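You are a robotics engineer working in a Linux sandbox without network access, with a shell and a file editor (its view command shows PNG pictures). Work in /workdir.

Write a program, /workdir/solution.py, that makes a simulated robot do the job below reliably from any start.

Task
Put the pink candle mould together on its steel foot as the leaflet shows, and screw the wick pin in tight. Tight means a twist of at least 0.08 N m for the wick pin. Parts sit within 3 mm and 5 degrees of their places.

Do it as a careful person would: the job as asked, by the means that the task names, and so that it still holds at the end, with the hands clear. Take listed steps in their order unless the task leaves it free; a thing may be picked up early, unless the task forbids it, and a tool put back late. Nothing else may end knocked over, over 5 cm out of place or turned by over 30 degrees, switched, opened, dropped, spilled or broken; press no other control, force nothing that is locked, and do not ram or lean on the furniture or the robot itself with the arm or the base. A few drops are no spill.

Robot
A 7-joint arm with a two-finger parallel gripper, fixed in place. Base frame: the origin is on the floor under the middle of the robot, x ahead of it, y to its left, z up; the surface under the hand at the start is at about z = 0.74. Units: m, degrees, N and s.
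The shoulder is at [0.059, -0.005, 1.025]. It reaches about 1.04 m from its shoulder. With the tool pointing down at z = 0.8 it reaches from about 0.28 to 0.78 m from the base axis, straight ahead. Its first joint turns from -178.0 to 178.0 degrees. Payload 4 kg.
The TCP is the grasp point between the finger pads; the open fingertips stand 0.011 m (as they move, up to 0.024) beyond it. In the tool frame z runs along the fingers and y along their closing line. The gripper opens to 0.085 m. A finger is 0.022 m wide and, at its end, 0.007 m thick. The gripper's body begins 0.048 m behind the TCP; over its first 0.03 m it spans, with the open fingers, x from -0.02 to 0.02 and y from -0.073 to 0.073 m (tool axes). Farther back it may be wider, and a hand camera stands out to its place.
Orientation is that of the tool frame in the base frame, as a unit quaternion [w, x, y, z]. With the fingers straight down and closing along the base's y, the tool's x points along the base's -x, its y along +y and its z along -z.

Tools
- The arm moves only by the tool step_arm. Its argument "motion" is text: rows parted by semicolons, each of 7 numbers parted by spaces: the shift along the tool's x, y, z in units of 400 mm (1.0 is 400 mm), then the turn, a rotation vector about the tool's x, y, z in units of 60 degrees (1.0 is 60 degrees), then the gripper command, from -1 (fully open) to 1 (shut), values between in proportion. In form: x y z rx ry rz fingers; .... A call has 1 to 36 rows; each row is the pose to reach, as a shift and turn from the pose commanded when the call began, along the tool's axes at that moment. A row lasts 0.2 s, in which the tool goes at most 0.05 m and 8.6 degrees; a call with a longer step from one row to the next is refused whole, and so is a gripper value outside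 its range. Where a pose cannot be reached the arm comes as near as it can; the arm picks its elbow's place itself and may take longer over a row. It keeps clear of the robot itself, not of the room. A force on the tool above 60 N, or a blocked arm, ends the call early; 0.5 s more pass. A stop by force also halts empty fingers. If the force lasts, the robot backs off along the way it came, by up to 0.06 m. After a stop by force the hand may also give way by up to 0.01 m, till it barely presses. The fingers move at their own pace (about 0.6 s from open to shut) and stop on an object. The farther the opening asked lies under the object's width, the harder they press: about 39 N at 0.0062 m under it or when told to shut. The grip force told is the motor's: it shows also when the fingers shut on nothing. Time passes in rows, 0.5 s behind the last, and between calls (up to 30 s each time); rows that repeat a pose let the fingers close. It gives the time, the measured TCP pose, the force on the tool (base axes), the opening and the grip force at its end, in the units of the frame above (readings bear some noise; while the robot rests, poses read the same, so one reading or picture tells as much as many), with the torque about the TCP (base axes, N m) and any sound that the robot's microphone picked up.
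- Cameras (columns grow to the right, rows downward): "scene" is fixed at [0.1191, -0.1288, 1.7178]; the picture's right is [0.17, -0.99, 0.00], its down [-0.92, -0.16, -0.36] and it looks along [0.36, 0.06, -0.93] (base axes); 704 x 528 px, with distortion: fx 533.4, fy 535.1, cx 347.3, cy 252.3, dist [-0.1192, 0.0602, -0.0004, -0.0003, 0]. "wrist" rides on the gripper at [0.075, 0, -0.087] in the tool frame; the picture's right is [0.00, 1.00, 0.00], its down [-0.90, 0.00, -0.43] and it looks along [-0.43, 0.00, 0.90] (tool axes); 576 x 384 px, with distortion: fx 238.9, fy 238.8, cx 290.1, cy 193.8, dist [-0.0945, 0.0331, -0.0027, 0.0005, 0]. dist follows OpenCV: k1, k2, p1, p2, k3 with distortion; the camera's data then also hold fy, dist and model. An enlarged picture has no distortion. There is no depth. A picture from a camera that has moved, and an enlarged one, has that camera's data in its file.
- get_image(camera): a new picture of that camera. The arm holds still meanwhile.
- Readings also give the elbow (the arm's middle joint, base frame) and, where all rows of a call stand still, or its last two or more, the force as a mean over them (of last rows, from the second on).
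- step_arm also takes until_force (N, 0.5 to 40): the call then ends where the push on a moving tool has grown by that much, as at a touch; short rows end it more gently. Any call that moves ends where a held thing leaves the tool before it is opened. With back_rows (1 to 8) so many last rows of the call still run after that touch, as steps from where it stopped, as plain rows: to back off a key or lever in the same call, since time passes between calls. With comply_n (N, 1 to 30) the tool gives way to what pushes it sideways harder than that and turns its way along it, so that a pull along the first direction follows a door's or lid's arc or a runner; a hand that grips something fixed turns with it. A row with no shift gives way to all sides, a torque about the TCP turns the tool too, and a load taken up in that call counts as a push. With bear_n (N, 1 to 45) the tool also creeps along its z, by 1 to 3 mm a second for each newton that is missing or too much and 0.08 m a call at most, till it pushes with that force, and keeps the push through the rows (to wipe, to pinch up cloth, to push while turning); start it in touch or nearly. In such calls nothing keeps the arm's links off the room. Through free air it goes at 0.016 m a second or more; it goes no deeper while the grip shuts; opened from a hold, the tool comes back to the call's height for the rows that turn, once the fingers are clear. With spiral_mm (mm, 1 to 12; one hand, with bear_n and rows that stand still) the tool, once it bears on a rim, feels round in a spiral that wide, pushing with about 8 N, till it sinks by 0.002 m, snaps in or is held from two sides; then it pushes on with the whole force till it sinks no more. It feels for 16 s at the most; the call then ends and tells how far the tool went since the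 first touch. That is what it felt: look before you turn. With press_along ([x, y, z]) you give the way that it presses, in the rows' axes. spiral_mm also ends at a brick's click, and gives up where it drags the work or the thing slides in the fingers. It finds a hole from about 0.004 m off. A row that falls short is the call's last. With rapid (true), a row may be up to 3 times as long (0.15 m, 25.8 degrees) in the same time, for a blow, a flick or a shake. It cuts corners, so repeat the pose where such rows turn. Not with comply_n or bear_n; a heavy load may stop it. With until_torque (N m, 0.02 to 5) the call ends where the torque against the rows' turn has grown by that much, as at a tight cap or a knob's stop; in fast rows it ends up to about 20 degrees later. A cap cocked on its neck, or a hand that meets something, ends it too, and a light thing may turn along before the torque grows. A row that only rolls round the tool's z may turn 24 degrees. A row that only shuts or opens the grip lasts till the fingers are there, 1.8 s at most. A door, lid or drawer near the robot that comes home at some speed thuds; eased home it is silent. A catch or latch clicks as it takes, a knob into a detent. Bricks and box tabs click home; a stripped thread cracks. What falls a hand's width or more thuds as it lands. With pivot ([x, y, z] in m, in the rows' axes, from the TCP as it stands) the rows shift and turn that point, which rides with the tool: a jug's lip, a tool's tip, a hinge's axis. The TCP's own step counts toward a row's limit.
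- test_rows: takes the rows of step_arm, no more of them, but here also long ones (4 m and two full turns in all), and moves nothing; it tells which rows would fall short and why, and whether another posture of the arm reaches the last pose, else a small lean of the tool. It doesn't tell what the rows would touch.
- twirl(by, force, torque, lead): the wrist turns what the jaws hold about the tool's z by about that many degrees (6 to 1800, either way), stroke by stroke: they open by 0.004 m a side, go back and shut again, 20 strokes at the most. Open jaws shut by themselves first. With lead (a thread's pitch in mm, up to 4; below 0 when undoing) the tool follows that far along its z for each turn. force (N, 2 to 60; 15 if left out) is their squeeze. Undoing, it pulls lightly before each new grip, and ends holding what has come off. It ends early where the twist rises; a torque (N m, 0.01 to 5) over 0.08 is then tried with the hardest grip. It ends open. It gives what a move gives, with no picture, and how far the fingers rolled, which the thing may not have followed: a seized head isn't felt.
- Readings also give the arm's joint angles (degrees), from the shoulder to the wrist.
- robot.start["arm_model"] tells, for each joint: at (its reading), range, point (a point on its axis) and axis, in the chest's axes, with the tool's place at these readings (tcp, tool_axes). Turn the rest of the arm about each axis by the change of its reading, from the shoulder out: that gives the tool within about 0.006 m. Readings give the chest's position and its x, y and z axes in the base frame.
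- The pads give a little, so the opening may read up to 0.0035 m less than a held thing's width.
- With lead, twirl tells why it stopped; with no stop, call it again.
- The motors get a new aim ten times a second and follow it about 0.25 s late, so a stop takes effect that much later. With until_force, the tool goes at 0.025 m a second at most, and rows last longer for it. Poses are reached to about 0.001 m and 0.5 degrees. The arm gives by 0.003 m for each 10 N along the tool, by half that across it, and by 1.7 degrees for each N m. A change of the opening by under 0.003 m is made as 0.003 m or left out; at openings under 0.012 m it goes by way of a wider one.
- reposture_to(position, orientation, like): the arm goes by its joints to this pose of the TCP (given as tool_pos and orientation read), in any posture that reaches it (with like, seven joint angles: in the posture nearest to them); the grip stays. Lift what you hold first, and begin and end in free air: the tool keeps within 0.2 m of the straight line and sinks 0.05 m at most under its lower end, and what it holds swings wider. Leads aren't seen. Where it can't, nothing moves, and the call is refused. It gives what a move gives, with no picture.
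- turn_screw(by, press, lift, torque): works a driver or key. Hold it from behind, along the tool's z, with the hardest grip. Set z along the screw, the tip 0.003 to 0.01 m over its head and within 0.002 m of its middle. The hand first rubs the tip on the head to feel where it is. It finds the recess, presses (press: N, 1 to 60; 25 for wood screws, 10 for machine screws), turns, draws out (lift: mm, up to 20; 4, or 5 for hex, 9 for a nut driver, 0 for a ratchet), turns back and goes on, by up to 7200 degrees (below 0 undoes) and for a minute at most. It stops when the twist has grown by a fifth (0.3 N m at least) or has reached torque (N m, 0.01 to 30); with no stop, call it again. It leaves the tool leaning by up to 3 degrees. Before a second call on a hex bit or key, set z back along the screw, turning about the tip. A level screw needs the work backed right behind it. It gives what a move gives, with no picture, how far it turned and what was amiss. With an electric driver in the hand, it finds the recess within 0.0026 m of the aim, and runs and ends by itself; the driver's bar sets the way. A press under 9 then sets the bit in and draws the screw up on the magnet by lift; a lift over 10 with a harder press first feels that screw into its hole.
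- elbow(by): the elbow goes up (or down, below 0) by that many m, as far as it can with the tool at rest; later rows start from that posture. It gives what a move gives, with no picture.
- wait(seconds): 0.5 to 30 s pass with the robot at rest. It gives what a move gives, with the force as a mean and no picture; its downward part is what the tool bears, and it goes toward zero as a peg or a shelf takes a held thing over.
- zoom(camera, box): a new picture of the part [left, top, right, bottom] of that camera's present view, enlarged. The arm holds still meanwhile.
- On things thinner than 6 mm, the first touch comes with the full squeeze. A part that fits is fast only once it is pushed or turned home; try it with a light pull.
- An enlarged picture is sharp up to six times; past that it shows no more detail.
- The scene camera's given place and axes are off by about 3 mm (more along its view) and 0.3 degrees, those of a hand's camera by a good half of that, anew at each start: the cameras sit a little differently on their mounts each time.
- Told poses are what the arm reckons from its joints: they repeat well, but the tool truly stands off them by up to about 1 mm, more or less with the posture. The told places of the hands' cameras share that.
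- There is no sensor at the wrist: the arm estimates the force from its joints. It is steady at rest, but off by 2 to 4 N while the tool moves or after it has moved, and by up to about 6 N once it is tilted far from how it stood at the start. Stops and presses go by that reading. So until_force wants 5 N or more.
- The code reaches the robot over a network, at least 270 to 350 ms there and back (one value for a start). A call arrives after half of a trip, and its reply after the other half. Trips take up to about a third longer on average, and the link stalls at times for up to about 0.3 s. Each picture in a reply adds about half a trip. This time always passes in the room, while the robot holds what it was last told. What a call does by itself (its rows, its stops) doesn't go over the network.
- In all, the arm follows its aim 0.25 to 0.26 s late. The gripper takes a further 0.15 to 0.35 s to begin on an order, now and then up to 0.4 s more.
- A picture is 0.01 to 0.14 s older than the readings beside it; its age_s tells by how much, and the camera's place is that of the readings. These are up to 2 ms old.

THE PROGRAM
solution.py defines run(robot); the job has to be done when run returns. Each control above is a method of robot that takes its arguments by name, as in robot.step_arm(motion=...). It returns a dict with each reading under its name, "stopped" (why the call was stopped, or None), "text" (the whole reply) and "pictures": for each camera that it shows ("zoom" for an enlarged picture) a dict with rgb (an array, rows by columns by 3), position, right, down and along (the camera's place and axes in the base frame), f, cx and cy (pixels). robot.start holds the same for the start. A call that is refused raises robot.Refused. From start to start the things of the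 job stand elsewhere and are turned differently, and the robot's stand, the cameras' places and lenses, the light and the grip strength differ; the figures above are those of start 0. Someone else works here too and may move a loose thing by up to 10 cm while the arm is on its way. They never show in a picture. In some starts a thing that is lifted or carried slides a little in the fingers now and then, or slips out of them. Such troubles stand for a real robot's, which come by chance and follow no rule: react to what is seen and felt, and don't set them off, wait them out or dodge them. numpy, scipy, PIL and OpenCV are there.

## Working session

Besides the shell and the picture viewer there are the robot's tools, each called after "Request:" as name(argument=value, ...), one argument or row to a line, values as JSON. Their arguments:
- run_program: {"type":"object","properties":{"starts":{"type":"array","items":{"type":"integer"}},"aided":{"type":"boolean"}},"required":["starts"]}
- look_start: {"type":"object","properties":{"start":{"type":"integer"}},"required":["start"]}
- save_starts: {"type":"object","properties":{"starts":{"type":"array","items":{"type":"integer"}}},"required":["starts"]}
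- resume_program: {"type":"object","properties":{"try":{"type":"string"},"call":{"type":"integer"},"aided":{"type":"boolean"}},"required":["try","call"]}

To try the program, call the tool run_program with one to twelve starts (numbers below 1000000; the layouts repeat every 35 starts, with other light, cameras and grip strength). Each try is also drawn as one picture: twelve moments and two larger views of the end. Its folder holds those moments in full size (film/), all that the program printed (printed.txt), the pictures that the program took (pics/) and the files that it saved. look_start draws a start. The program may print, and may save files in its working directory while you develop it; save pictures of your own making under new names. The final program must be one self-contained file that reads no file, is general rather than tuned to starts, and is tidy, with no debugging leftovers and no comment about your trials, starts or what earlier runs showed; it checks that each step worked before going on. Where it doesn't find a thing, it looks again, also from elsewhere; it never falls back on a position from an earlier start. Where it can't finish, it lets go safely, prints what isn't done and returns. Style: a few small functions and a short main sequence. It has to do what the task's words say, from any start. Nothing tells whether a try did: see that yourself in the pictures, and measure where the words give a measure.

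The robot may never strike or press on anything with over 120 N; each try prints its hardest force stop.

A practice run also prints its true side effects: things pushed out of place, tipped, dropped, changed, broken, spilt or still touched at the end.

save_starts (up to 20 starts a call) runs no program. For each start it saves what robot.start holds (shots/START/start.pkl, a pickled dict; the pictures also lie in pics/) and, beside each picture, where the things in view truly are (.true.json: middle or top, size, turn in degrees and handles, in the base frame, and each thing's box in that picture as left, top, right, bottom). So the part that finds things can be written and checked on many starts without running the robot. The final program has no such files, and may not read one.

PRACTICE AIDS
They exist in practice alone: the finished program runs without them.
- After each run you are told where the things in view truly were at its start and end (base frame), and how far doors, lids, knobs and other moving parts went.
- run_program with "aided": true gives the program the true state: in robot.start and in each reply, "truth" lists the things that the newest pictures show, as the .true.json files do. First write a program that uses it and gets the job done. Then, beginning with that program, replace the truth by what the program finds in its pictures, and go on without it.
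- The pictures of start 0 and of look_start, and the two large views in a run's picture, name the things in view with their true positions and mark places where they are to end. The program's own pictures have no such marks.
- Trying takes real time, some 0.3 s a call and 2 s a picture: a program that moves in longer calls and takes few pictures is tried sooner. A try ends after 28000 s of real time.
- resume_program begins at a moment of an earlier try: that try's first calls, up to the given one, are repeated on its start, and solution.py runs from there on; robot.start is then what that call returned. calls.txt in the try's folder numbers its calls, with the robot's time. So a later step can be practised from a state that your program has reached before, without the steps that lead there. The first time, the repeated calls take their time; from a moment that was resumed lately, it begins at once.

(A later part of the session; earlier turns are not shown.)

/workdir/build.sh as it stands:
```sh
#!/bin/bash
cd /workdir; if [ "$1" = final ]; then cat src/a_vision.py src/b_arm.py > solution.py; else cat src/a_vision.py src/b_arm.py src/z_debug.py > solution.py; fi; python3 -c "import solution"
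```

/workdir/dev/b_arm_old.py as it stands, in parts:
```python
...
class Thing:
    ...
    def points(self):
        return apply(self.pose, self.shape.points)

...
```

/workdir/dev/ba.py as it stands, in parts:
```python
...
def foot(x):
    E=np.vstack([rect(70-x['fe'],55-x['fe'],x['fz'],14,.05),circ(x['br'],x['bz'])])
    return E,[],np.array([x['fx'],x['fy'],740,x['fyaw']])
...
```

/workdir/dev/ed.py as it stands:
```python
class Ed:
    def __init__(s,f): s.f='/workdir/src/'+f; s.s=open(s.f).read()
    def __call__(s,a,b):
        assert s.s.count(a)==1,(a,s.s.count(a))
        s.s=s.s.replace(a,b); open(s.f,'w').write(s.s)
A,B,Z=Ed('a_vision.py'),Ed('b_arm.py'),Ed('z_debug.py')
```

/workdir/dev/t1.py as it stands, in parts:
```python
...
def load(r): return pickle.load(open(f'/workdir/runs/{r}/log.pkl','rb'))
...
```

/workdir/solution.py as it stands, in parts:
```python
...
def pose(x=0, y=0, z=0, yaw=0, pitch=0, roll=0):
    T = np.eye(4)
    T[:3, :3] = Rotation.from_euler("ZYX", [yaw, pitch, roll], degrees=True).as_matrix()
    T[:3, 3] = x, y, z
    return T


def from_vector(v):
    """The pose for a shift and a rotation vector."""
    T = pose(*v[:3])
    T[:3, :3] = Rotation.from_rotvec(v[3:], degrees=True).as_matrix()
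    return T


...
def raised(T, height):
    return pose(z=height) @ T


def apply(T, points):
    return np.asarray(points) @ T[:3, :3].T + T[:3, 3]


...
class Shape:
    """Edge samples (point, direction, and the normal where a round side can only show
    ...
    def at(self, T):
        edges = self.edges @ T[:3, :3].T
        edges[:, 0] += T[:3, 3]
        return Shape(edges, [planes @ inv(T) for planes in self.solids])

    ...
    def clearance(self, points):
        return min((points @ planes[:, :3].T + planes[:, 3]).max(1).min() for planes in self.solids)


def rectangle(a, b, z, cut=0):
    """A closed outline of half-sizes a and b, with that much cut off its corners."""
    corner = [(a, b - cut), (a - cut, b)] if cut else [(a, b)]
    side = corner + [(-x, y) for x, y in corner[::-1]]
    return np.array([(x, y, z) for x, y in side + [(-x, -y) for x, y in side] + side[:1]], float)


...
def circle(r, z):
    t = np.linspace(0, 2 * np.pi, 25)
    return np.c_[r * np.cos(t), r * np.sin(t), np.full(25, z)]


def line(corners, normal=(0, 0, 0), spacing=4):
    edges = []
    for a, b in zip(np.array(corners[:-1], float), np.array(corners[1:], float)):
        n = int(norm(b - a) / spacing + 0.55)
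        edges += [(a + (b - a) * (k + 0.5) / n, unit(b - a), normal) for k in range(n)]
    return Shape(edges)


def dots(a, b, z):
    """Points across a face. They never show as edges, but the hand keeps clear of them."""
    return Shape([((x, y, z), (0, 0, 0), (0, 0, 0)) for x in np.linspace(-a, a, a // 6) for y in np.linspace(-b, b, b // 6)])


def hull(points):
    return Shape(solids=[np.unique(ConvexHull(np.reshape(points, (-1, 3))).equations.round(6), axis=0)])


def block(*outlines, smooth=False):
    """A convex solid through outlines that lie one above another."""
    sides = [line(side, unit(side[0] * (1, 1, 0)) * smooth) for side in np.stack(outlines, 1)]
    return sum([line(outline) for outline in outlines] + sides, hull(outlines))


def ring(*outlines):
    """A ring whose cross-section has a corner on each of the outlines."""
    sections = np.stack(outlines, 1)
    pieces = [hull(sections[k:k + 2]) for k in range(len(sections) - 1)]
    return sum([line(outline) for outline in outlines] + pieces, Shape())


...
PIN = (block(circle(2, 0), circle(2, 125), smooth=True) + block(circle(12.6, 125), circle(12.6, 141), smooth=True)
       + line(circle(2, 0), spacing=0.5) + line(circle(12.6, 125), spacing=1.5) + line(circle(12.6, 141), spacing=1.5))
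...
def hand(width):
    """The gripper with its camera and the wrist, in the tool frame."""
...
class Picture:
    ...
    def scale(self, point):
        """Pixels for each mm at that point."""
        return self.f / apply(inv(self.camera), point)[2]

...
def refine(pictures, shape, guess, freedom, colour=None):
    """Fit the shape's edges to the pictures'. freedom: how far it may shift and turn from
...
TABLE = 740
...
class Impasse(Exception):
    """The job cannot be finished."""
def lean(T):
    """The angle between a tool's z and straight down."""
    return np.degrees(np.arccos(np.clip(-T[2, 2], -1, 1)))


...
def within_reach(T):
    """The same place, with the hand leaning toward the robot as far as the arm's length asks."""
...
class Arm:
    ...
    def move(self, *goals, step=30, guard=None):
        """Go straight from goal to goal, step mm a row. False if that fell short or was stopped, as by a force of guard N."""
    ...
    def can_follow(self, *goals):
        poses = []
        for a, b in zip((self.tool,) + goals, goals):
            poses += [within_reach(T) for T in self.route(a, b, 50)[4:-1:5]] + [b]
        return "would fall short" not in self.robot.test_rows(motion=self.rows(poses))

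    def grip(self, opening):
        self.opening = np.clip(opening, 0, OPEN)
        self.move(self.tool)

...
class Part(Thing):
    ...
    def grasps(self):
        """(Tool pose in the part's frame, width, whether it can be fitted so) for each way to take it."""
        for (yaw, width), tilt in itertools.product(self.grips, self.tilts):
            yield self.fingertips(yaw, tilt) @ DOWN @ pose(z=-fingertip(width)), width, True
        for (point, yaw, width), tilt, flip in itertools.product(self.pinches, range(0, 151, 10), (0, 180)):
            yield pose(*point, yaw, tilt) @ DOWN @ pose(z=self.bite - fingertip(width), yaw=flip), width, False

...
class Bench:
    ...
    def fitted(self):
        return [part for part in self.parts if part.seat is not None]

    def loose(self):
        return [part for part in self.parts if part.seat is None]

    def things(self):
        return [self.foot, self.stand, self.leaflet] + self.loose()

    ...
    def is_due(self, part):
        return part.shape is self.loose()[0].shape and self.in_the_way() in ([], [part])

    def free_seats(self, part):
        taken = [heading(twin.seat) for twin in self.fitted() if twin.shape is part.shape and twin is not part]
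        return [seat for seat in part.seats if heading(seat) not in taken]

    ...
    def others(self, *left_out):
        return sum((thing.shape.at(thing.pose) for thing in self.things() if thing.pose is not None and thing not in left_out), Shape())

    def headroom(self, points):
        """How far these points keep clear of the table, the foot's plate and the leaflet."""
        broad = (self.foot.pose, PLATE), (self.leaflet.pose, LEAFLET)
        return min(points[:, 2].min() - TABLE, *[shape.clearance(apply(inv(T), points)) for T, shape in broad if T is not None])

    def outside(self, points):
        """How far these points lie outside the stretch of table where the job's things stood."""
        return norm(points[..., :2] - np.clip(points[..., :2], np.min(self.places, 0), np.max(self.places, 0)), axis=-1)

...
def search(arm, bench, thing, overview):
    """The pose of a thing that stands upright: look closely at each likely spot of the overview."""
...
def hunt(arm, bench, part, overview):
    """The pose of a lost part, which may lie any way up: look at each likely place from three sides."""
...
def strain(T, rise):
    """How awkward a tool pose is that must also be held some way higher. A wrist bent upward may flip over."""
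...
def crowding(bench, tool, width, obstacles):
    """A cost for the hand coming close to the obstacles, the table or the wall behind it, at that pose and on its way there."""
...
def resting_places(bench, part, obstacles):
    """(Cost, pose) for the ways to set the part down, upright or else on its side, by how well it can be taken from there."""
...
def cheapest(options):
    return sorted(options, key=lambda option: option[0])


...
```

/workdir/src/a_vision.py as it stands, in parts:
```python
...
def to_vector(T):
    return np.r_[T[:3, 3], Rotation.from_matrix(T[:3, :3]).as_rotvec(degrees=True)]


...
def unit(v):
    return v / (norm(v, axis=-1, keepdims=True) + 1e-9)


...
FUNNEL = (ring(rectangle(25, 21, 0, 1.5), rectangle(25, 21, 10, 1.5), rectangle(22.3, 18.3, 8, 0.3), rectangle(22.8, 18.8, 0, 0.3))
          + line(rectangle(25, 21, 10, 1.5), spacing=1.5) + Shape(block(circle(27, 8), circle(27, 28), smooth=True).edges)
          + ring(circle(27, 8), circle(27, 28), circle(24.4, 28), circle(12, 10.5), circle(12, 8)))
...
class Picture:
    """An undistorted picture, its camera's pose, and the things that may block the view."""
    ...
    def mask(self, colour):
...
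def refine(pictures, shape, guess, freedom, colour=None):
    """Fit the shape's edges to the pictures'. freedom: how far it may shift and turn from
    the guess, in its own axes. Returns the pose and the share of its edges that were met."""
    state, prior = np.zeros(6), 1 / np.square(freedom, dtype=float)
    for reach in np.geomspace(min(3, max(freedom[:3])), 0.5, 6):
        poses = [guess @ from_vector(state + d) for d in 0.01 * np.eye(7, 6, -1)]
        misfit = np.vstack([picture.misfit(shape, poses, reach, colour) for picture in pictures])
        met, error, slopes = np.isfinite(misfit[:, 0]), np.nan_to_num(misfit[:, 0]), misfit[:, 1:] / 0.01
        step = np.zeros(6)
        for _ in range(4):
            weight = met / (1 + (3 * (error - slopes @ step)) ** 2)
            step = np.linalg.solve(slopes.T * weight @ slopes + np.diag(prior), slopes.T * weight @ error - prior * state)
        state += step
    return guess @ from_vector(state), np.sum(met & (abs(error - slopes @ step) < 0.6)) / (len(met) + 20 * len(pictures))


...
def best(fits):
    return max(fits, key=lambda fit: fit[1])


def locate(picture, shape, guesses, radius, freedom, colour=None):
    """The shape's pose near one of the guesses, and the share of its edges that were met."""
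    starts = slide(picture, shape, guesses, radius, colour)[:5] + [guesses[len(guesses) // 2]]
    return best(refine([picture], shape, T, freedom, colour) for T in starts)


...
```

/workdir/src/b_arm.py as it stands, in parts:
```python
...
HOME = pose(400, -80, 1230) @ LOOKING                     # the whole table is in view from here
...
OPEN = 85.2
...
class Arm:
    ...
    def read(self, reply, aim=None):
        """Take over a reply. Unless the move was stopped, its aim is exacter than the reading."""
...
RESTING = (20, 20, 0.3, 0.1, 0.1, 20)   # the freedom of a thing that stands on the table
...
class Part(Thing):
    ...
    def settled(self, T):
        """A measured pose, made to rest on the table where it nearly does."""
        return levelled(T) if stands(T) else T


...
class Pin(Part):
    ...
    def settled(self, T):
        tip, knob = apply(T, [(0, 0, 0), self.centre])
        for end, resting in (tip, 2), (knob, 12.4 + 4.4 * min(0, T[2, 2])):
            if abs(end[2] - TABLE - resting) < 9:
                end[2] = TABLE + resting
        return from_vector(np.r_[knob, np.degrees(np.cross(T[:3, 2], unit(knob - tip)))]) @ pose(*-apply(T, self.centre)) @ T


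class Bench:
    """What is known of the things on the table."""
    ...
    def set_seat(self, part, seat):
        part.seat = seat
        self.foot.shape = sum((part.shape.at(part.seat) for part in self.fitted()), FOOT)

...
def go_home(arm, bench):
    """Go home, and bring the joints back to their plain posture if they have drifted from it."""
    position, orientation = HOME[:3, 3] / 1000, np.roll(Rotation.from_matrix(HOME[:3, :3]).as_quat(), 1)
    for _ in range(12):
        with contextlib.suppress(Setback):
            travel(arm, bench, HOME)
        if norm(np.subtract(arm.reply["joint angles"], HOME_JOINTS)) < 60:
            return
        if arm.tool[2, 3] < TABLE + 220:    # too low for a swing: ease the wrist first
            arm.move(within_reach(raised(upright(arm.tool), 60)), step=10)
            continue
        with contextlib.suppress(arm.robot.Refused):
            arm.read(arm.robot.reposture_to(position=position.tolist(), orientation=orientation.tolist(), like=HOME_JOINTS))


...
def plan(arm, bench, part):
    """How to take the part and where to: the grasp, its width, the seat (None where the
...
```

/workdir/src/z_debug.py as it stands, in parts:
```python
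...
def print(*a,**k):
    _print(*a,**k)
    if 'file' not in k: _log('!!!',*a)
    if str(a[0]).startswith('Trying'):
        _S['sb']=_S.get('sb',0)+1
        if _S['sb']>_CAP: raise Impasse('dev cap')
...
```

```bash
cd /workdir && cp -r src dev/src_before_tidy && cat > dev/e.py <<'EOF'
from ed import *
A('''        + ring(rectangle(34, 30, 16), rectangle(34, 30, 23.8), rectangle(31.5, 27.5, 24), rectangle(29.5, 25.5, 22), rectangle(29.5, 25.5, 16)))''',
'''        + ring(*[rectangle(a, a - 4, z) for a, z in ((34, 16), (34, 23.8), (31.5, 24), (29.5, 22), (29.5, 16))]))''')
A('''FUNNEL = (ring(rectangle(25, 21, 0, 1.5), rectangle(25, 21, 10, 1.5), rectangle(22.3, 18.3, 8, 0.3), rectangle(22.8, 18.8, 0, 0.3))
          + line(rectangle(25, 21, 10, 1.5), spacing=1.5) + Shape(block(circle(27, 8), circle(27, 28), smooth=True).edges)
''','''FUNNEL = (ring(rectangle(25, 21, 0, 1.5), rectangle(25, 21, 10, 1.5),
               rectangle(22.3, 18.3, 8, 0.3), rectangle(22.8, 18.8, 0, 0.3))
          + line(rectangle(25, 21, 10, 1.5), spacing=1.5)
          + Shape(block(circle(27, 8), circle(27, 28), smooth=True).edges)
''')
A('''LEAFLET = (block(rectangle(2, 211, 0), rectangle(2, 211, 303)) + dots(151, 211, 2).at(pose(z=151, pitch=-90))).at(pose(2, pitch=29))
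LEAFLET += hull([(x, y, z) for x, z in ((3, -30), (3, 0), (148, 262), (230, -30)) for y in (-211, 211)])
''','''SHEET = block(rectangle(2, 211, 0), rectangle(2, 211, 303)) + dots(151, 211, 2).at(pose(z=151, pitch=-90))
LEAFLET = (SHEET.at(pose(2, pitch=29))
           + hull([(x, y, z) for x, z in ((3, -30), (3, 0), (148, 262), (230, -30)) for y in (-211, 211)]))
''')
A('''        return norm(self.image - np.clip(self.image, cv2.erode(then, np.ones((5, 5))), cv2.dilate(then, np.ones((5, 5)))), axis=2) > 0.04
''','''        darkest, brightest = cv2.erode(then, np.ones((5, 5))), cv2.dilate(then, np.ones((5, 5)))
        return norm(self.image - np.clip(self.image, darkest, brightest), axis=2) > 0.04
''')
A('''        blurred = cv2.GaussianBlur(np.minimum(picture.hsv[..., 2], np.quantile(picture.hsv[..., 2], 0.3)), (0, 0), 5 * picture.scale(place))
''','''        value = picture.hsv[..., 2]
        blurred = cv2.GaussianBlur(np.minimum(value, np.quantile(value, 0.3)), (0, 0), 5 * picture.scale(place))
''')
B('''        return [pose(*start[:3, 3] + k * shift, yaw=k * turn) @ facing @ from_vector(k * tilt) for k in np.arange(1, n + 1) / n]
''','''        return [pose(*start[:3, 3] + k * shift, yaw=k * turn) @ facing @ from_vector(k * tilt)
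                for k in np.arange(1, n + 1) / n]
''')
B('''        """Go straight from goal to goal, step mm a row. False if that fell short or was stopped, as by a force of guard N."""
''','''        """Go straight from goal to goal, step mm a row, until a force of guard N. False if it did not get there."""
''')
B('''        pinches = [((0, 0, z), yaw, width) for z, width in ((133, 25), (104, 4), (78, 4), (42, 4)) for yaw in range(0, 360, 20)]
        super().__init__("wick pin", PIN, "black", None, 21, 89, 121, [(yaw, 25) for yaw in range(0, 360, 20)], pinches, 30)
''','''        yaws = range(0, 360, 20)
        pinches = [((0, 0, z), yaw, width) for z, width in ((133, 25), (104, 4), (78, 4), (42, 4)) for yaw in yaws]
        super().__init__("wick pin", PIN, "black", None, 21, 89, 121, [(yaw, 25) for yaw in yaws], pinches, 30)
''')
B('''        return sum((thing.shape.at(thing.pose) for thing in self.things() if thing.pose is not None and thing not in left_out), Shape())
''','''        known = [thing for thing in self.things() if thing.pose is not None and thing not in left_out]
        return sum((thing.shape.at(thing.pose) for thing in known), Shape())
''')
B('''        return min(points[:, 2].min() - TABLE, *[shape.clearance(apply(inv(T), points)) for T, shape in broad if T is not None])
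''','''        gaps = [shape.clearance(apply(inv(T), points)) for T, shape in broad if T is not None]
        return min(points[:, 2].min() - TABLE, *gaps)
''')
B('''        places = min(ways, key=lambda way: 30 * bench.outside(way).sum() + norm(np.diff(way, axis=0, prepend=[start[:3, 3]]), axis=1)
                     @ (way[:, 2] - min(start[2, 3], goal[2, 3]) + 30))
''','''        places = min(ways, key=lambda way: hazard(bench, way, start[:3, 3], min(start[2, 3], goal[2, 3])))
''')
B('''def travel(arm, bench, goal):''','''def hazard(bench, way, start, lowest):
    """A cost for carrying a part far, high, or away from the job's stretch of table."""
    steps = norm(np.diff(way, axis=0, prepend=[start]), axis=1)
    return steps @ (way[:, 2] - lowest + 30) + 30 * bench.outside(way).sum()


def travel(arm, bench, goal):''')
B('''    places = [np.array([x, y, TABLE + 26]) for x, y in spots(overview, mask, TABLE + 20, 0, part.size, bench.foot.pose[:2, 3])]
    places += [apply(raised(bench.foot.pose @ bench.free_seats(part)[0], z), part.centre) for z in range(15, min(part.entry + 20, 70), 45)]
''','''    foot, seat = bench.foot.pose, bench.free_seats(part)[0]
    places = [np.array([x, y, TABLE + 26]) for x, y in spots(overview, mask, TABLE + 20, 0, part.size, foot[:2, 3])]
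    places += [apply(raised(foot @ seat, z), part.centre) for z in range(15, min(part.entry + 20, 70), 45)]
''')
B('''    return [refine(pictures, part.shape, bench.foot.pose @ seat, (1, 1, 1, 1, 1, 1), part.colour) for seat in bench.free_seats(part)[:2]]
''','''    return [refine(pictures, part.shape, bench.foot.pose @ seat, (1, 1, 1, 1, 1, 1), part.colour)
            for seat in bench.free_seats(part)[:2]]
''')
B('''    """Give up the pose of what is no longer there, among the standing things and the fitted parts that could be knocked off."""
''','''    """Give up the pose of standing things that are no longer there, and of fitted parts that were knocked off."""
''')
B('''def survey(arm, bench):''','''def find_missing(arm, bench, overview):
    """Look for everything whose pose is not known: the foot, the standing things round it, then the lost parts."""
    if bench.foot.pose is None:
        bench.foot.pose = search(arm, bench, bench.foot, overview)
    if bench.foot.pose is None:
        return
    for thing in bench.things():
        if thing.pose is None and (thing.last is None or thing not in bench.parts):
            thing.pose = search(arm, bench, thing, overview)
    for part in bench.fitted():
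        part.pose = bench.foot.pose @ part.seat
    for part in bench.loose():
        if part.pose is None and part.last is not None:
            part.pose = hunt(arm, bench, part, overview)


def survey(arm, bench):''')
B('''        for thing in bench.things():
            if thing.pose is None and (thing is bench.foot or bench.foot.pose is not None) and (thing.last is None or thing not in bench.parts):
                thing.pose = search(arm, bench, thing, overview)
        if bench.foot.pose is None:
            continue
        for part in bench.fitted():
            part.pose = bench.foot.pose @ part.seat
        for part in bench.loose():
            if part.pose is None and part.last is not None:
                part.pose = hunt(arm, bench, part, overview)
        if all(part.pose is not None for part in bench.loose()[:1]):
            return
    raise Impasse(f"the {'foot' if bench.foot.pose is None else bench.loose()[0].name} is not to be seen")
''','''        find_missing(arm, bench, overview)
        missing = [thing for thing in [bench.foot] + bench.loose()[:1] if thing.pose is None]
        if not missing:
            return
    raise Impasse(f"the {missing[0].name} is not to be seen")
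''')
B('''    """A cost for the hand coming close to the obstacles, the table or the wall behind it, at that pose and on its way there."""
''','''    """A cost for the hand coming close to the obstacles, the table or the wall, at that pose and on its way there."""
''')
B('''    return 3 * max(0, 6 - gap) + 150 * max(0, 1 - min(gap, bench.headroom(apply(tool, hand(width).points)))) + 3 * max(0, behind)
''','''    tightest = min(gap, bench.headroom(apply(tool, hand(width).points)))
    return 3 * max(0, 6 - gap) + 150 * max(0, 1 - tightest) + 3 * max(0, behind)
''')
B('''    """(Cost, pose) for the ways to set the part down, upright or else on its side, by how well it can be taken from there."""
    righting = [(grasp, width) for grasp, width, fits in part.grasps() if lean(grasp) < 56 and (fits or part is not bench.pin)]
    lies = [(350, pose(pitch=90) @ pose(yaw=spin)) for spin in range(0, 360, 90)] + [(100, np.eye(4))] * (part is not bench.pin)
''','''    """(Cost, pose) for the ways to set the part down, upright or on its side, by how well it can be taken again."""
    can_stand = part is not bench.pin
    righting = [(grasp, width) for grasp, width, fits in part.grasps() if lean(grasp) < MOST_LEAN and (fits or can_stand)]
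    lies = [(350, pose(pitch=90) @ pose(yaw=spin)) for spin in range(0, 360, 90)] + [(100, np.eye(4))] * can_stand
''')
B('''        ways = cheapest((strain(T @ grasp, 20), T @ grasp, width) for grasp, width in righting if lean(T @ grasp) < 56)
        if room > 12 and ways:
            yield cost + 2 * bench.outside(apply(T, part.shape.points)).max() + min(extra + crowding(bench, tool, width + 14, obstacles) for extra, tool, width in ways[:6]), T
''','''        tools = [(T @ grasp, width) for grasp, width in righting if lean(T @ grasp) < MOST_LEAN]
        ways = cheapest((strain(tool, 20), tool, width) for tool, width in tools)[:6]
        if room > 12 and ways:
            taking = min(extra + crowding(bench, tool, width + LEEWAY, obstacles) for extra, tool, width in ways)
            yield cost + 2 * bench.outside(apply(T, part.shape.points)).max() + taking, T
''')
B('''    seats = [(strain(bench.foot.pose @ seat @ grasp, part.entry), seat, bench.foot.pose @ seat) for seat in bench.free_seats(part) if fits]
    spots = []
    for cost, T in rests:
        if lean(T @ grasp) < 56:
            drop = max(0, TABLE + 3 - apply(T @ grasp, hand(width).points)[:, 2].min())
            spots.append((cost + 4 * drop + strain(T @ grasp, 20), None, raised(T, drop)))
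    return cheapest(seats)[:3] + cheapest(spots)[:3]
''','''    foot, on_table = bench.foot.pose, []
    on_mould = [(strain(foot @ seat @ grasp, part.entry), seat, foot @ seat) for seat in bench.free_seats(part) if fits]
    for cost, T in rests:
        if lean(T @ grasp) < MOST_LEAN:
            drop = max(0, TABLE + 3 - apply(T @ grasp, hand(width).points)[:, 2].min())
            on_table.append((cost + 4 * drop + strain(T @ grasp, 20), None, raised(T, drop)))
    return cheapest(on_mould)[:3] + cheapest(on_table)[:3]
''')
B('''    obstacles, options = bench.others(part), []
    rests, with_part, due = list(resting_places(bench, part, obstacles)), obstacles + part.shape.at(part.pose), bench.is_due(part)
''','''    obstacles, due, options = bench.others(part), bench.is_due(part), []
    rests, with_part = list(resting_places(bench, part, obstacles)), obstacles + part.shape.at(part.pose)
''')
B('''        if lean(tool) < 56:
            cost = (strain(tool, 65 if part is bench.pin else 20) + crowding(bench, tool, width + 14, with_part)''','''        if lean(tool) < MOST_LEAN:
            cost = (strain(tool, 65 if part is bench.pin else 20) + crowding(bench, tool, width + LEEWAY, with_part)''')
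B('''        if arm.can_follow(within_reach(part.pose @ grasp @ pose(z=-45)), part.pose @ grasp, raised(T @ grasp, part.entry * (seat is not None)), T @ grasp):
''','''        tool, entry = part.pose @ grasp, 0 if seat is None else part.entry
        if arm.can_follow(within_reach(tool @ BACK), tool, raised(T @ grasp, entry), T @ grasp):
''')
B('''    guesses = [arm.tool @ pose(z=12 + slid, pitch=pitch) @ pose(z=-12) for slid in (5, 0, 10) for pitch in np.arange(-12, 13, 1.5)]
''','''    guesses = [arm.tool @ pose(z=12 + slid, pitch=pitch) @ pose(z=-12)
               for slid in (5, 0, 10) for pitch in np.arange(-12, 13, 1.5)]
''')
B('''# ---------------------------------------------------------------- choosing a grasp

''','''# ---------------------------------------------------------------- choosing a grasp

MOST_LEAN = 56          # of the hand, when it takes a part or sets one down
LEEWAY = 14             # how much wider than a part the fingers open
BACK = pose(z=-45)      # from where they close in on it


''')
B('''    arm.move(within_reach(tool @ pose(z=-45)))
''','''    arm.move(within_reach(tool @ BACK))
''')
B('''        arm.grip(width + 14)
''','''        arm.grip(width + LEEWAY)
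''')
B('''    arm.opening = width + 14
    travel(arm, bench, part.pose @ grasp @ pose(z=-45))
    if not arm.move(within_reach(part.pose @ grasp @ pose(z=-45)), step=5, guard=10):
''','''    arm.opening = width + LEEWAY
    travel(arm, bench, part.pose @ grasp @ BACK)
    if not arm.move(within_reach(part.pose @ grasp @ BACK), step=5, guard=10):
''')
EOF
cd dev && python3 e.py && cd .. && ./build.sh final && wc -l solution.py && awk 'length>121 {print NR": "$0}' solution.py; python3 -m pyflakes solution.py 2>&1 | head
```

```text
1204 solution.py
119:     return Shape([((x, y, z), (0, 0, 0), (0, 0, 0)) for x in np.linspace(-a, a, a // 6) for y in np.linspace(-b, b, b // 6)])
238:             found = (v < 0.75 * np.median(v)) & (1.3 * v + 0.013 < cv2.morphologyEx(v, cv2.MORPH_CLOSE, np.ones((25, 25))))
311:             step = np.linalg.solve(slopes.T * weight @ slopes + np.diag(prior), slopes.T * weight @ error - prior * state)
503:         rows = [np.r_[to_vector(inv(self.tool) @ T) / np.repeat((400, 60), 3), 1 - 2 * self.opening / OPEN] for T in poses]
584:     tilts, overturn = range(-30, 31, 5), 90     # how far a grip may lean; how far it may turn over till it looks the same
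624:         pinches = [((14.5, 0, 18), 0, 50), ((14.5, 0, 18), 180, 50), ((14.5, 15, 15), 90, 29), ((14.5, -15, 15), 270, 29)]
658:         tips = knob - Rotation.from_euler("ZY", np.mgrid[0:360:1, 0:181:2].reshape(2, -1).T, degrees=True).apply(self.centre)
669:         return from_vector(np.r_[knob, np.degrees(np.cross(T[:3, 2], unit(knob - tip)))]) @ pose(*-apply(T, self.centre)) @ T
805:             arm.read(arm.robot.reposture_to(position=position.tolist(), orientation=orientation.tolist(), like=HOME_JOINTS))
815:         guesses = [pose(*bench.foot.pose[:2, 3] + (150, y), TABLE, yaw) for y in (-80, 0, 80) for yaw in range(-16, 17, 2)]
819:         found, share = locate(overview, thing.shape, [thing.last @ pose(yaw=yaw) for yaw in range(-60, 61, 3)], 120, RESTING)
997:     righting = [(grasp, width) for grasp, width, fits in part.grasps() if lean(grasp) < MOST_LEAN and (fits or can_stand)]
1089:         held, share = best(refine([picture], FUNNEL, held @ pose(yaw=yaw), (1, 1, 1, 1, 1, 5)) for yaw in range(-18, 19, 3))
python3.13: No module named pyflakes
```

```bash
cd /workdir && cat > dev/e.py <<'EOF'
from ed import *
A('''    return Shape([((x, y, z), (0, 0, 0), (0, 0, 0)) for x in np.linspace(-a, a, a // 6) for y in np.linspace(-b, b, b // 6)])
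''','''    xs, ys = np.linspace(-a, a, a // 6), np.linspace(-b, b, b // 6)
    return Shape([((x, y, z), (0, 0, 0), (0, 0, 0)) for x in xs for y in ys])
''')
A('''            found = (v < 0.75 * np.median(v)) & (1.3 * v + 0.013 < cv2.morphologyEx(v, cv2.MORPH_CLOSE, np.ones((25, 25))))
''','''            around = cv2.morphologyEx(v, cv2.MORPH_CLOSE, np.ones((25, 25)))
            found = (v < 0.75 * np.median(v)) & (1.3 * v + 0.013 < around)
''')
A('''            weight = met / (1 + (3 * (error - slopes @ step)) ** 2)
            step = np.linalg.solve(slopes.T * weight @ slopes + np.diag(prior), slopes.T * weight @ error - prior * state)
''','''            weighted = slopes.T * met / (1 + (3 * (error - slopes @ step)) ** 2)
            step = np.linalg.solve(weighted @ slopes + np.diag(prior), weighted @ error - prior * state)
''')
B('''        rows = [np.r_[to_vector(inv(self.tool) @ T) / np.repeat((400, 60), 3), 1 - 2 * self.opening / OPEN] for T in poses]
''','''        units, fingers = np.repeat((400, 60), 3), 1 - 2 * self.opening / OPEN
        rows = [np.r_[to_vector(inv(self.tool) @ T) / units, fingers] for T in poses]
''')
B('''    tilts, overturn = range(-30, 31, 5), 90     # how far a grip may lean; how far it may turn over till it looks the same
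''','''    tilts = range(-30, 31, 5)                   # how far a grip may lean
    overturn = 90                               # how far it may turn over till it looks the same
''')
B('''        pinches = [((14.5, 0, 18), 0, 50), ((14.5, 0, 18), 180, 50), ((14.5, 15, 15), 90, 29), ((14.5, -15, 15), 270, 29)]
''','''        pinches = [((14.5, 0, 18), 0, 50), ((14.5, 0, 18), 180, 50),
                   ((14.5, 15, 15), 90, 29), ((14.5, -15, 15), 270, 29)]
''')
B('''        tips = knob - Rotation.from_euler("ZY", np.mgrid[0:360:1, 0:181:2].reshape(2, -1).T, degrees=True).apply(self.centre)
''','''        turns = Rotation.from_euler("ZY", np.mgrid[0:360:1, 0:181:2].reshape(2, -1).T, degrees=True)
        tips = knob - turns.apply(self.centre)
''')
B('''        return from_vector(np.r_[knob, np.degrees(np.cross(T[:3, 2], unit(knob - tip)))]) @ pose(*-apply(T, self.centre)) @ T
''','''        tilt = np.degrees(np.cross(T[:3, 2], unit(knob - tip)))
        return from_vector(np.r_[knob, tilt]) @ pose(*-apply(T, self.centre)) @ T
''')
B('''    position, orientation = HOME[:3, 3] / 1000, np.roll(Rotation.from_matrix(HOME[:3, :3]).as_quat(), 1)
''','''    position = (HOME[:3, 3] / 1000).tolist()
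    orientation = np.roll(Rotation.from_matrix(HOME[:3, :3]).as_quat(), 1).tolist()
''')
B("position=position.tolist(), orientation=orientation.tolist(), like","position=position, orientation=orientation, like")
B('''        guesses = [pose(*bench.foot.pose[:2, 3] + (150, y), TABLE, yaw) for y in (-80, 0, 80) for yaw in range(-16, 17, 2)]
''','''        guesses = [pose(*bench.foot.pose[:2, 3] + (150, y), TABLE, yaw)
                   for y in (-80, 0, 80) for yaw in range(-16, 17, 2)]
''')
B('''        found, share = locate(overview, thing.shape, [thing.last @ pose(yaw=yaw) for yaw in range(-60, 61, 3)], 120, RESTING)
''','''        guesses = [thing.last @ pose(yaw=yaw) for yaw in range(-60, 61, 3)]
        found, share = locate(overview, thing.shape, guesses, 120, RESTING)
''')
B('''    righting = [(grasp, width) for grasp, width, fits in part.grasps() if lean(grasp) < MOST_LEAN and (fits or can_stand)]
''','''    righting = [(grasp, width) for grasp, width, fits in part.grasps()
                if lean(grasp) < MOST_LEAN and (fits or can_stand)]
''')
B('''        held, share = best(refine([picture], FUNNEL, held @ pose(yaw=yaw), (1, 1, 1, 1, 1, 5)) for yaw in range(-18, 19, 3))
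''','''        guesses = [held @ pose(yaw=yaw) for yaw in range(-18, 19, 3)]
        held, share = best(refine([picture], FUNNEL, T, (1, 1, 1, 1, 1, 5)) for T in guesses)
''')
EOF
cd dev && python3 e.py && cd .. && ./build.sh final && cat dev/src_before_tidy/a_vision.py dev/src_before_tidy/b_arm.py > dev/old.py && cp solution.py dev/new.py && cd dev && cat > cmp.py <<'EOF'
import old,new,numpy as np,pickle,cv2,glob,os,symtable,builtins
for n in ('FOOT','FUNNEL','LEAFLET','PLATE','HALF','PIN','STAND'):
    a,b=getattr(old,n),getattr(new,n); print(n,np.allclose(a.edges,b.edges),all(np.allclose(x,y) for x,y in zip(a.solids,b.solids)),len(a.solids)==len(b.solids),end='; ')
print()
# undefined globals
def walk(t):
    for s in t.get_symbols():
        if s.is_global() and s.is_referenced() and not hasattr(new,s.get_name()) and not hasattr(builtins,s.get_name()): print('UNDEFINED',t.get_name(),s.get_name())
    for c in t.get_children(): walk(c)
walk(symtable.symtable(open('new.py').read(),'new','exec'))
r='/workdir/runs/038_start108'; recs=pickle.load(open(r+'/pics.pkl','rb')); fs=sorted(glob.glob(f'{r}/pics/*zoom*.png'),key=lambda f:int(os.path.basename(f).split('_')[0]))
class A:
    def can_follow(s,*g): s.g=g; return True
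for k in (18,45,80,len(recs)-6):
    res=[]
    for m in (old,new):
        q=recs[k]; B=m.Bench()
        for t,st in zip([B.foot,B.stand,B.leaflet]+B.parts,q['state']): t.pose=st[1] if st[1] is not None else st[2]
        for t,st in zip(B.parts,q['state'][3:]):
            if st[3] is not None: B.set_seat(t,st[3])
        B.places=[t.pose[:2,3] for t in B.things() if t is not B.leaflet]
        a=A(); p=m.plan(a,B,B.loose()[0])
        pic=m.Picture(dict(rgb=cv2.imread(fs[k])[...,::-1].copy(),f=q['f'],cx=q['centre'][0],cy=q['centre'][1]),q['camera'])
        f=m.refine([pic],B.foot.shape,B.foot.pose,m.RESTING)
        res.append(np.r_[p[0].ravel(),p[3].ravel(),np.ravel(a.g),f[0].ravel(),f[1],pic.mask('black').sum(),B.pin.settled(B.pin.pose@m.pose(roll=80)).ravel()])
    print(k,B.loose()[0].name,np.allclose(*res))
EOF
python3 cmp.py; awk 'length>121' /workdir/solution.py | wc -l
```

```text
FOOT True True True; FUNNEL True True True; LEAFLET True True True; PLATE True True True; HALF True True True; PIN True True True; STAND True True True; 
UNDEFINED top a
UNDEFINED top z
UNDEFINED top x
UNDEFINED top y
18 mould half True
45 mould half True
80 yellow band True
126 wick pin True
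0
```

Request:
run_program(
  starts=[116],
)

```text
start 116: the program ran to its end; ended at 622 s after 186 calls; force stops 0; side effects: none; picture: runs/041_start116/film.png
truly, at the start (base frame, m): pink mould half middle [0.66, -0.239, 0.786], turned -76.0 degrees; pink mould half middle [0.442, 0.048, 0.786], turned -177.0 degrees; blue mould band middle [0.411, -0.066, 0.746], turned -116.0 degrees; yellow mould band middle [0.439, -0.18, 0.746], turned -156.0 degrees; red mould band middle [0.588, 0.012, 0.746], turned 7.0 degrees; mould funnel middle [0.607, -0.311, 0.754], turned 119.0 degrees; wick pin middle [0.521, 0.105, 0.82], turned 4.0 degrees; pin stand middle [0.52, 0.106, 0.767], turned -86.0 degrees
truly, at the end (base frame, m): pink mould half middle [0.558, -0.149, 0.802], turned -90.0 degrees; pink mould half middle [0.558, -0.12, 0.802], turned 90.0 degrees; blue mould band middle [0.559, -0.134, 0.792], turned -90.0 degrees; yellow mould band middle [0.559, -0.134, 0.812], turned -90.0 degrees; red mould band middle [0.559, -0.135, 0.832], turned -90.0 degrees; mould funnel middle [0.558, -0.134, 0.854], turned 90.0 degrees; wick pin middle [0.558, -0.135, 0.828], turned -23.0 degrees; steel mould foot middle [0.558, -0.135, 0.757], turned -90.0 degrees; leaflet middle [0.828, -0.147, 0.873], turned -88.0 degrees; pin stand middle [0.52, 0.106, 0.767], turned -86.0 degrees; clear ribboned lid middle [0.61, -0.462, 0.767], turned 1.0 degrees; orange hexagon wax melt middle [0.453, -0.5, 0.751], turned -73.0 degrees
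Trying again: the red band slipped out of the fingers.
The mould is together and the wick pin is tight.
```

Request:
run_program(
  starts=[117,118,119,120,121,122,123,124],
)

```text
start 117: the program ran to its end; ended at 582 s after 174 calls; force stops 0; side effects: none; picture: runs/042_start117/film.png
truly, at the start (base frame, m): pink mould half middle [0.651, 0.098, 0.786], turned -117.0 degrees; pink mould half middle [0.491, 0.187, 0.786], turned 14.0 degrees; blue mould band middle [0.559, 0.242, 0.746], turned -92.0 degrees; yellow mould band middle [0.509, -0.112, 0.746], turned 9.0 degrees; red mould band middle [0.501, 0.038, 0.746], turned -157.0 degrees; mould funnel middle [0.51, -0.219, 0.754], turned -145.0 degrees; wick pin middle [0.69, 0.199, 0.82], turned 15.0 degrees; pin stand middle [0.689, 0.2, 0.767], turned -75.0 degrees; steel mould foot middle [0.658, -0.035, 0.757], turned -90.0 degrees
truly, at the end (base frame, m): pink mould half middle [0.658, -0.05, 0.802], turned -90.0 degrees; pink mould half middle [0.658, -0.021, 0.802], turned 90.0 degrees; blue mould band middle [0.658, -0.036, 0.792], turned -90.0 degrees; yellow mould band middle [0.658, -0.035, 0.812], turned -90.0 degrees; red mould band middle [0.657, -0.035, 0.832], turned 90.0 degrees; mould funnel middle [0.658, -0.035, 0.854], turned -90.0 degrees; wick pin middle [0.658, -0.035, 0.828], turned 2.0 degrees; steel mould foot middle [0.658, -0.035, 0.757], turned -90.0 degrees; leaflet middle [0.874, 0.013, 0.873], turned -85.0 degrees; pin stand middle [0.689, 0.2, 0.767], turned -75.0 degrees; clear ribboned lid middle [0.71, -0.362, 0.767], turned 1.0 degrees; orange hexagon wax melt middle [0.553, -0.4, 0.751], turned -73.0 degrees
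The mould is together and the wick pin is tight.

start 118: the program ran to its end; ended at 580 s after 172 calls; force stops 0; side effects: none; picture: runs/042_start118/film.png
truly, at the start (base frame, m): pink mould half middle [0.761, -0.187, 0.786], turned 56.0 degrees; pink mould half middle [0.609, 0.232, 0.786], turned 33.0 degrees; blue mould band middle [0.518, 0.158, 0.746], turned -34.0 degrees; yellow mould band middle [0.651, -0.172, 0.746], turned 53.0 degrees; red mould band middle [0.53, 0.045, 0.746], turned -150.0 degrees; mould funnel middle [0.561, -0.19, 0.754], turned 125.0 degrees; wick pin middle [0.717, 0.191, 0.82], turned 29.0 degrees; steel mould foot middle [0.658, -0.035, 0.757], turned -90.0 degrees
truly, at the end (base frame, m): pink mould half middle [0.658, -0.021, 0.802], turned 90.0 degrees; pink mould half middle [0.658, -0.05, 0.802], turned -90.0 degrees; blue mould band middle [0.657, -0.035, 0.792], turned -90.0 degrees; yellow mould band middle [0.657, -0.036, 0.812], turned 90.0 degrees; red mould band middle [0.658, -0.036, 0.832], turned 90.0 degrees; mould funnel middle [0.657, -0.035, 0.854], turned 90.0 degrees; wick pin middle [0.658, -0.035, 0.828], turned 3.0 degrees; steel mould foot middle [0.658, -0.035, 0.757], turned -90.0 degrees; leaflet middle [0.918, 0.014, 0.873], turned -87.0 degrees; pin stand middle [0.716, 0.192, 0.767], turned -61.0 degrees; clear ribboned lid middle [0.71, -0.362, 0.767], turned 1.0 degrees; orange hexagon wax melt middle [0.553, -0.4, 0.751], turned -73.0 degrees
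The mould is together and the wick pin is tight.

start 119: the program ran to its end; ended at 630 s after 187 calls; force stops 0; side effects: none; picture: runs/042_start119/film.png
truly, at the start (base frame, m): pink mould half middle [0.715, -0.285, 0.786], turned 50.0 degrees; pink mould half middle [0.468, -0.016, 0.786], turned 5.0 degrees; blue mould band middle [0.54, 0.184, 0.746], turned -155.0 degrees; yellow mould band middle [0.719, -0.082, 0.746], turned -86.0 degrees; red mould band middle [0.613, -0.018, 0.746], turned -9.0 degrees; mould funnel middle [0.49, -0.264, 0.754], turned -179.0 degrees; wick pin middle [0.668, 0.116, 0.82], turned 20.0 degrees; orange hexagon wax melt middle [0.503, -0.5, 0.751], turned -73.0 degrees; purple triangle wax melt middle [0.536, -0.568, 0.751], turned -50.0 degrees
truly, at the end (base frame, m): pink mould half middle [0.608, -0.12, 0.802], turned 90.0 degrees; pink mould half middle [0.608, -0.15, 0.802], turned -90.0 degrees; blue mould band middle [0.608, -0.135, 0.792], turned 90.0 degrees; yellow mould band middle [0.608, -0.135, 0.812], turned -90.0 degrees; red mould band middle [0.608, -0.135, 0.832], turned -90.0 degrees; mould funnel middle [0.608, -0.135, 0.854], turned -90.0 degrees; wick pin middle [0.608, -0.135, 0.828], turned -1.0 degrees; steel mould foot middle [0.608, -0.135, 0.757], turned -90.0 degrees; leaflet middle [0.871, -0.07, 0.873], turned -92.0 degrees; pin stand middle [0.667, 0.117, 0.767], turned -70.0 degrees; clear ribboned lid middle [0.66, -0.462, 0.767], turned 1.0 degrees; orange hexagon wax melt middle [0.503, -0.5, 0.751], turned -73.0 degrees
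Trying again: the mould half slipped out of the fingers.
The mould is together and the wick pin is tight.

start 120: the program ran to its end; ended at 565 s after 171 calls; force stops 0; side effects: none; picture: runs/042_start120/film.png
truly, at the start (base frame, m): pink mould half middle [0.596, -0.157, 0.786], turned 42.0 degrees; pink mould half middle [0.718, -0.158, 0.786], turned -112.0 degrees; blue mould band middle [0.585, 0.162, 0.746], turned -130.0 degrees; yellow mould band middle [0.515, -0.227, 0.746], turned 88.0 degrees; red mould band middle [0.73, -0.02, 0.746], turned 28.0 degrees; mould funnel middle [0.492, -0.127, 0.754], turned 130.0 degrees; wick pin middle [0.693, 0.142, 0.82], turned -9.0 degrees; pin stand middle [0.693, 0.144, 0.767], turned -99.0 degrees; steel mould foot middle [0.608, -0.035, 0.757], turned -90.0 degrees
truly, at the end (base frame, m): pink mould half middle [0.608, -0.05, 0.802], turned -90.0 degrees; pink mould half middle [0.608, -0.021, 0.802], turned 91.0 degrees; blue mould band middle [0.609, -0.036, 0.792], turned 91.0 degrees; yellow mould band middle [0.609, -0.035, 0.812], turned 91.0 degrees; red mould band middle [0.609, -0.036, 0.832], turned -90.0 degrees; mould funnel middle [0.608, -0.035, 0.854], turned 91.0 degrees; wick pin middle [0.608, -0.035, 0.828], turned -27.0 degrees; steel mould foot middle [0.608, -0.035, 0.757], turned -90.0 degrees; pin stand middle [0.693, 0.144, 0.767], turned -99.0 degrees; leaflet middle [0.877, -0.053, 0.873], turned -90.0 degrees; clear ribboned lid middle [0.66, -0.362, 0.767], turned 1.0 degrees; orange hexagon wax melt middle [0.503, -0.4, 0.751], turned -73.0 degrees
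The mould is together and the wick pin is tight.

start 121: the program ran to its end; ended at 655 s after 198 calls; force stops 0; side effects: none; picture: runs/042_start121/film.png
truly, at the start (base frame, m): pink mould half middle [0.642, -0.004, 0.786], turned 125.0 degrees; pink mould half middle [0.676, 0.081, 0.786], turned -97.0 degrees; blue mould band middle [0.493, -0.008, 0.746], turned -163.0 degrees; yellow mould band middle [0.593, -0.334, 0.746], turned -123.0 degrees; red mould band middle [0.425, -0.123, 0.746], turned -17.0 degrees; mould funnel middle [0.407, -0.239, 0.754], turned 110.0 degrees; wick pin middle [0.527, 0.086, 0.82], turned -16.0 degrees; steel mould foot middle [0.558, -0.135, 0.757], turned -90.0 degrees
truly, at the end (base frame, m): pink mould half middle [0.558, -0.121, 0.802], turned 90.0 degrees; pink mould half middle [0.558, -0.15, 0.802], turned -90.0 degrees; blue mould band middle [0.558, -0.135, 0.792], turned -90.0 degrees; yellow mould band middle [0.559, -0.135, 0.812], turned -90.0 degrees; red mould band middle [0.559, -0.135, 0.832], turned -90.0 degrees; mould funnel middle [0.558, -0.135, 0.854], turned 90.0 degrees; wick pin middle [0.558, -0.135, 0.828], turned -58.0 degrees; steel mould foot middle [0.558, -0.135, 0.757], turned -90.0 degrees; leaflet middle [0.823, -0.154, 0.873], turned -90.0 degrees; pin stand middle [0.527, 0.087, 0.767], turned -106.0 degrees; clear ribboned lid middle [0.61, -0.462, 0.767], turned 1.0 degrees; orange hexagon wax melt middle [0.453, -0.5, 0.751], turned -73.0 degrees
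Trying again: the yellow band slipped out of the fingers.
The mould is together and the wick pin is tight.

start 122: the program ran to its end; ended at 689 s after 195 calls; force stops 0; side effects: none; picture: runs/042_start122/film.png
truly, at the start (base frame, m): pink mould half middle [0.704, -0.18, 0.786], turned -2.0 degrees; pink mould half middle [0.693, -0.301, 0.786], turned -44.0 degrees; blue mould band middle [0.465, -0.07, 0.746], turned 79.0 degrees; yellow mould band middle [0.602, -0.269, 0.746], turned -76.0 degrees; red mould band middle [0.499, -0.17, 0.746], turned -66.0 degrees; mould funnel middle [0.653, 0.029, 0.754], turned 169.0 degrees; wick pin middle [0.496, 0.121, 0.82], turned -2.0 degrees; pin stand middle [0.495, 0.123, 0.767], turned -92.0 degrees
truly, at the end (base frame, m): pink mould half middle [0.608, -0.149, 0.802], turned -90.0 degrees; pink mould half middle [0.608, -0.12, 0.802], turned 90.0 degrees; blue mould band middle [0.608, -0.134, 0.792], turned 90.0 degrees; yellow mould band middle [0.608, -0.135, 0.812], turned -90.0 degrees; red mould band middle [0.608, -0.134, 0.832], turned -90.0 degrees; mould funnel middle [0.608, -0.135, 0.854], turned 90.0 degrees; wick pin middle [0.608, -0.135, 0.828], turned -24.0 degrees; steel mould foot middle [0.608, -0.135, 0.757], turned -90.0 degrees; leaflet middle [0.857, -0.1, 0.873], turned -93.0 degrees; pin stand middle [0.495, 0.123, 0.767], turned -92.0 degrees; clear ribboned lid middle [0.66, -0.462, 0.767], turned 1.0 degrees; orange hexagon wax melt middle [0.503, -0.5, 0.751], turned -73.0 degrees
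Trying again: the fingers missed the yellow band.
The mould is together and the wick pin is tight.

start 123: the program ran to its end; ended at 567 s after 171 calls; force stops 0; side effects: none; picture: runs/042_start123/film.png
truly, at the start (base frame, m): pink mould half middle [0.561, -0.33, 0.786], turned 78.0 degrees; pink mould half middle [0.472, -0.321, 0.786], turned -37.0 degrees; blue mould band middle [0.543, -0.048, 0.746], turned 150.0 degrees; yellow mould band middle [0.713, -0.184, 0.746], turned -97.0 degrees; red mould band middle [0.649, -0.043, 0.746], turned -35.0 degrees; mould funnel middle [0.499, -0.419, 0.754], turned -165.0 degrees; wick pin middle [0.589, 0.081, 0.82], turned 27.0 degrees; steel mould foot middle [0.608, -0.185, 0.757], turned -90.0 degrees; clear ribboned lid middle [0.66, -0.512, 0.767], turned 1.0 degrees; orange hexagon wax melt middle [0.503, -0.55, 0.751], turned -73.0 degrees; pin stand middle [0.588, 0.083, 0.767], turned -63.0 degrees; leaflet middle [0.863, -0.142, 0.873], turned -91.0 degrees
truly, at the end (base frame, m): pink mould half middle [0.609, -0.2, 0.802], turned -90.0 degrees; pink mould half middle [0.608, -0.17, 0.802], turned 91.0 degrees; blue mould band middle [0.609, -0.185, 0.792], turned 91.0 degrees; yellow mould band middle [0.609, -0.185, 0.812], turned -89.0 degrees; red mould band middle [0.609, -0.185, 0.832], turned -90.0 degrees; mould funnel middle [0.609, -0.185, 0.854], turned -89.0 degrees; wick pin middle [0.608, -0.185, 0.827], turned -3.0 degrees; steel mould foot middle [0.608, -0.185, 0.757], turned -90.0 degrees; leaflet middle [0.863, -0.142, 0.873], turned -91.0 degrees; pin stand middle [0.588, 0.082, 0.767], turned -63.0 degrees; clear ribboned lid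 middle [0.66, -0.512, 0.767], turned 1.0 degrees; orange hexagon wax melt middle [0.503, -0.55, 0.751], turned -73.0 degrees
The mould is together and the wick pin is tight.

start 124: the program ran to its end; ended at 592 s after 175 calls; force stops 0; side effects: none; picture: runs/042_start124/film.png
truly, at the start (base frame, m): pink mould half middle [0.596, -0.162, 0.786], turned 156.0 degrees; pink mould half middle [0.814, 0.113, 0.786], turned 169.0 degrees; blue mould band middle [0.566, 0.029, 0.746], turned -111.0 degrees; yellow mould band middle [0.767, -0.287, 0.746], turned 76.0 degrees; red mould band middle [0.606, 0.156, 0.746], turned 2.0 degrees; mould funnel middle [0.627, -0.27, 0.754], turned 89.0 degrees; wick pin middle [0.721, 0.08, 0.82], turned -18.0 degrees
truly, at the end (base frame, m): pink mould half middle [0.708, -0.07, 0.802], turned 90.0 degrees; pink mould half middle [0.708, -0.099, 0.802], turned -90.0 degrees; blue mould band middle [0.708, -0.085, 0.792], turned -90.0 degrees; yellow mould band middle [0.708, -0.085, 0.812], turned 90.0 degrees; red mould band middle [0.708, -0.085, 0.832], turned -90.0 degrees; mould funnel middle [0.708, -0.085, 0.854], turned 90.0 degrees; wick pin middle [0.708, -0.085, 0.828], turned -29.0 degrees; steel mould foot middle [0.708, -0.085, 0.757], turned -90.0 degrees; pin stand middle [0.721, 0.082, 0.767], turned -108.0 degrees; leaflet middle [0.977, -0.095, 0.873], turned -89.0 degrees; clear ribboned lid middle [0.76, -0.412, 0.767], turned 1.0 degrees; orange hexagon wax melt middle [0.603, -0.45, 0.751], turned -73.0 degrees
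The mould is together and the wick pin is tight.
```

```bash
cd /workdir/runs/042_start122 && head -c 600 calls.txt; echo; grep -n "stopped\|force on" calls.txt | cut -c1-220 | head; awk 'NR>=70 && NR<=92' calls.txt | cut -c1-110
```

```text
1 0.2 s zoom
2 7.3 s step_arm
3 9.7 s step_arm
4 10.9 s step_arm
5 11.3 s zoom
6 12.0 s zoom
7 12.9 s zoom
8 14.0 s zoom
9 14.9 s zoom
10 15.9 s zoom
11 16.8 s zoom
12 17.7 s zoom
13 18.5 s zoom
14 19.5 s zoom
15 21.6 s step_arm
16 26.4 s test_rows
17 31.4 s step_arm
18 34.0 s step_arm
19 34.4 s zoom
20 35.7 s step_arm
21 38.6 s step_arm
22 40.1 s step_arm
23 44.9 s step_arm
24 45.2 s zoom
25 47.6 s step_arm
26 49.0 s step_arm
27 49.4 s zoom
28 51.5 s step_arm
29 54.0 s step_arm
30 56.0 s step_arm
31 57.9 s step_arm
32 58.3 s zoom
33 63.9 s step_arm
34 65.6 s step_arm
35 65.9 s zoom
36 67.7 s 
70 148.2 s zoom
71 150.1 s step_arm
72 155.6 s step_arm
73 157.0 s step_arm
74 159.9 s step_arm
75 160.2 s zoom
76 164.7 s step_arm
77 166.6 s step_arm
78 166.9 s zoom
79 168.7 s step_arm
80 173.5 s test_rows
81 178.2 s step_arm
82 183.5 s step_arm
83 183.8 s zoom
84 185.4 s step_arm
85 188.1 s step_arm
86 189.6 s step_arm
87 191.1 s step_arm
88 196.6 s step_arm
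89 198.3 s step_arm
90 198.7 s zoom
91 200.4 s step_arm
92 203.3 s step_arm
```

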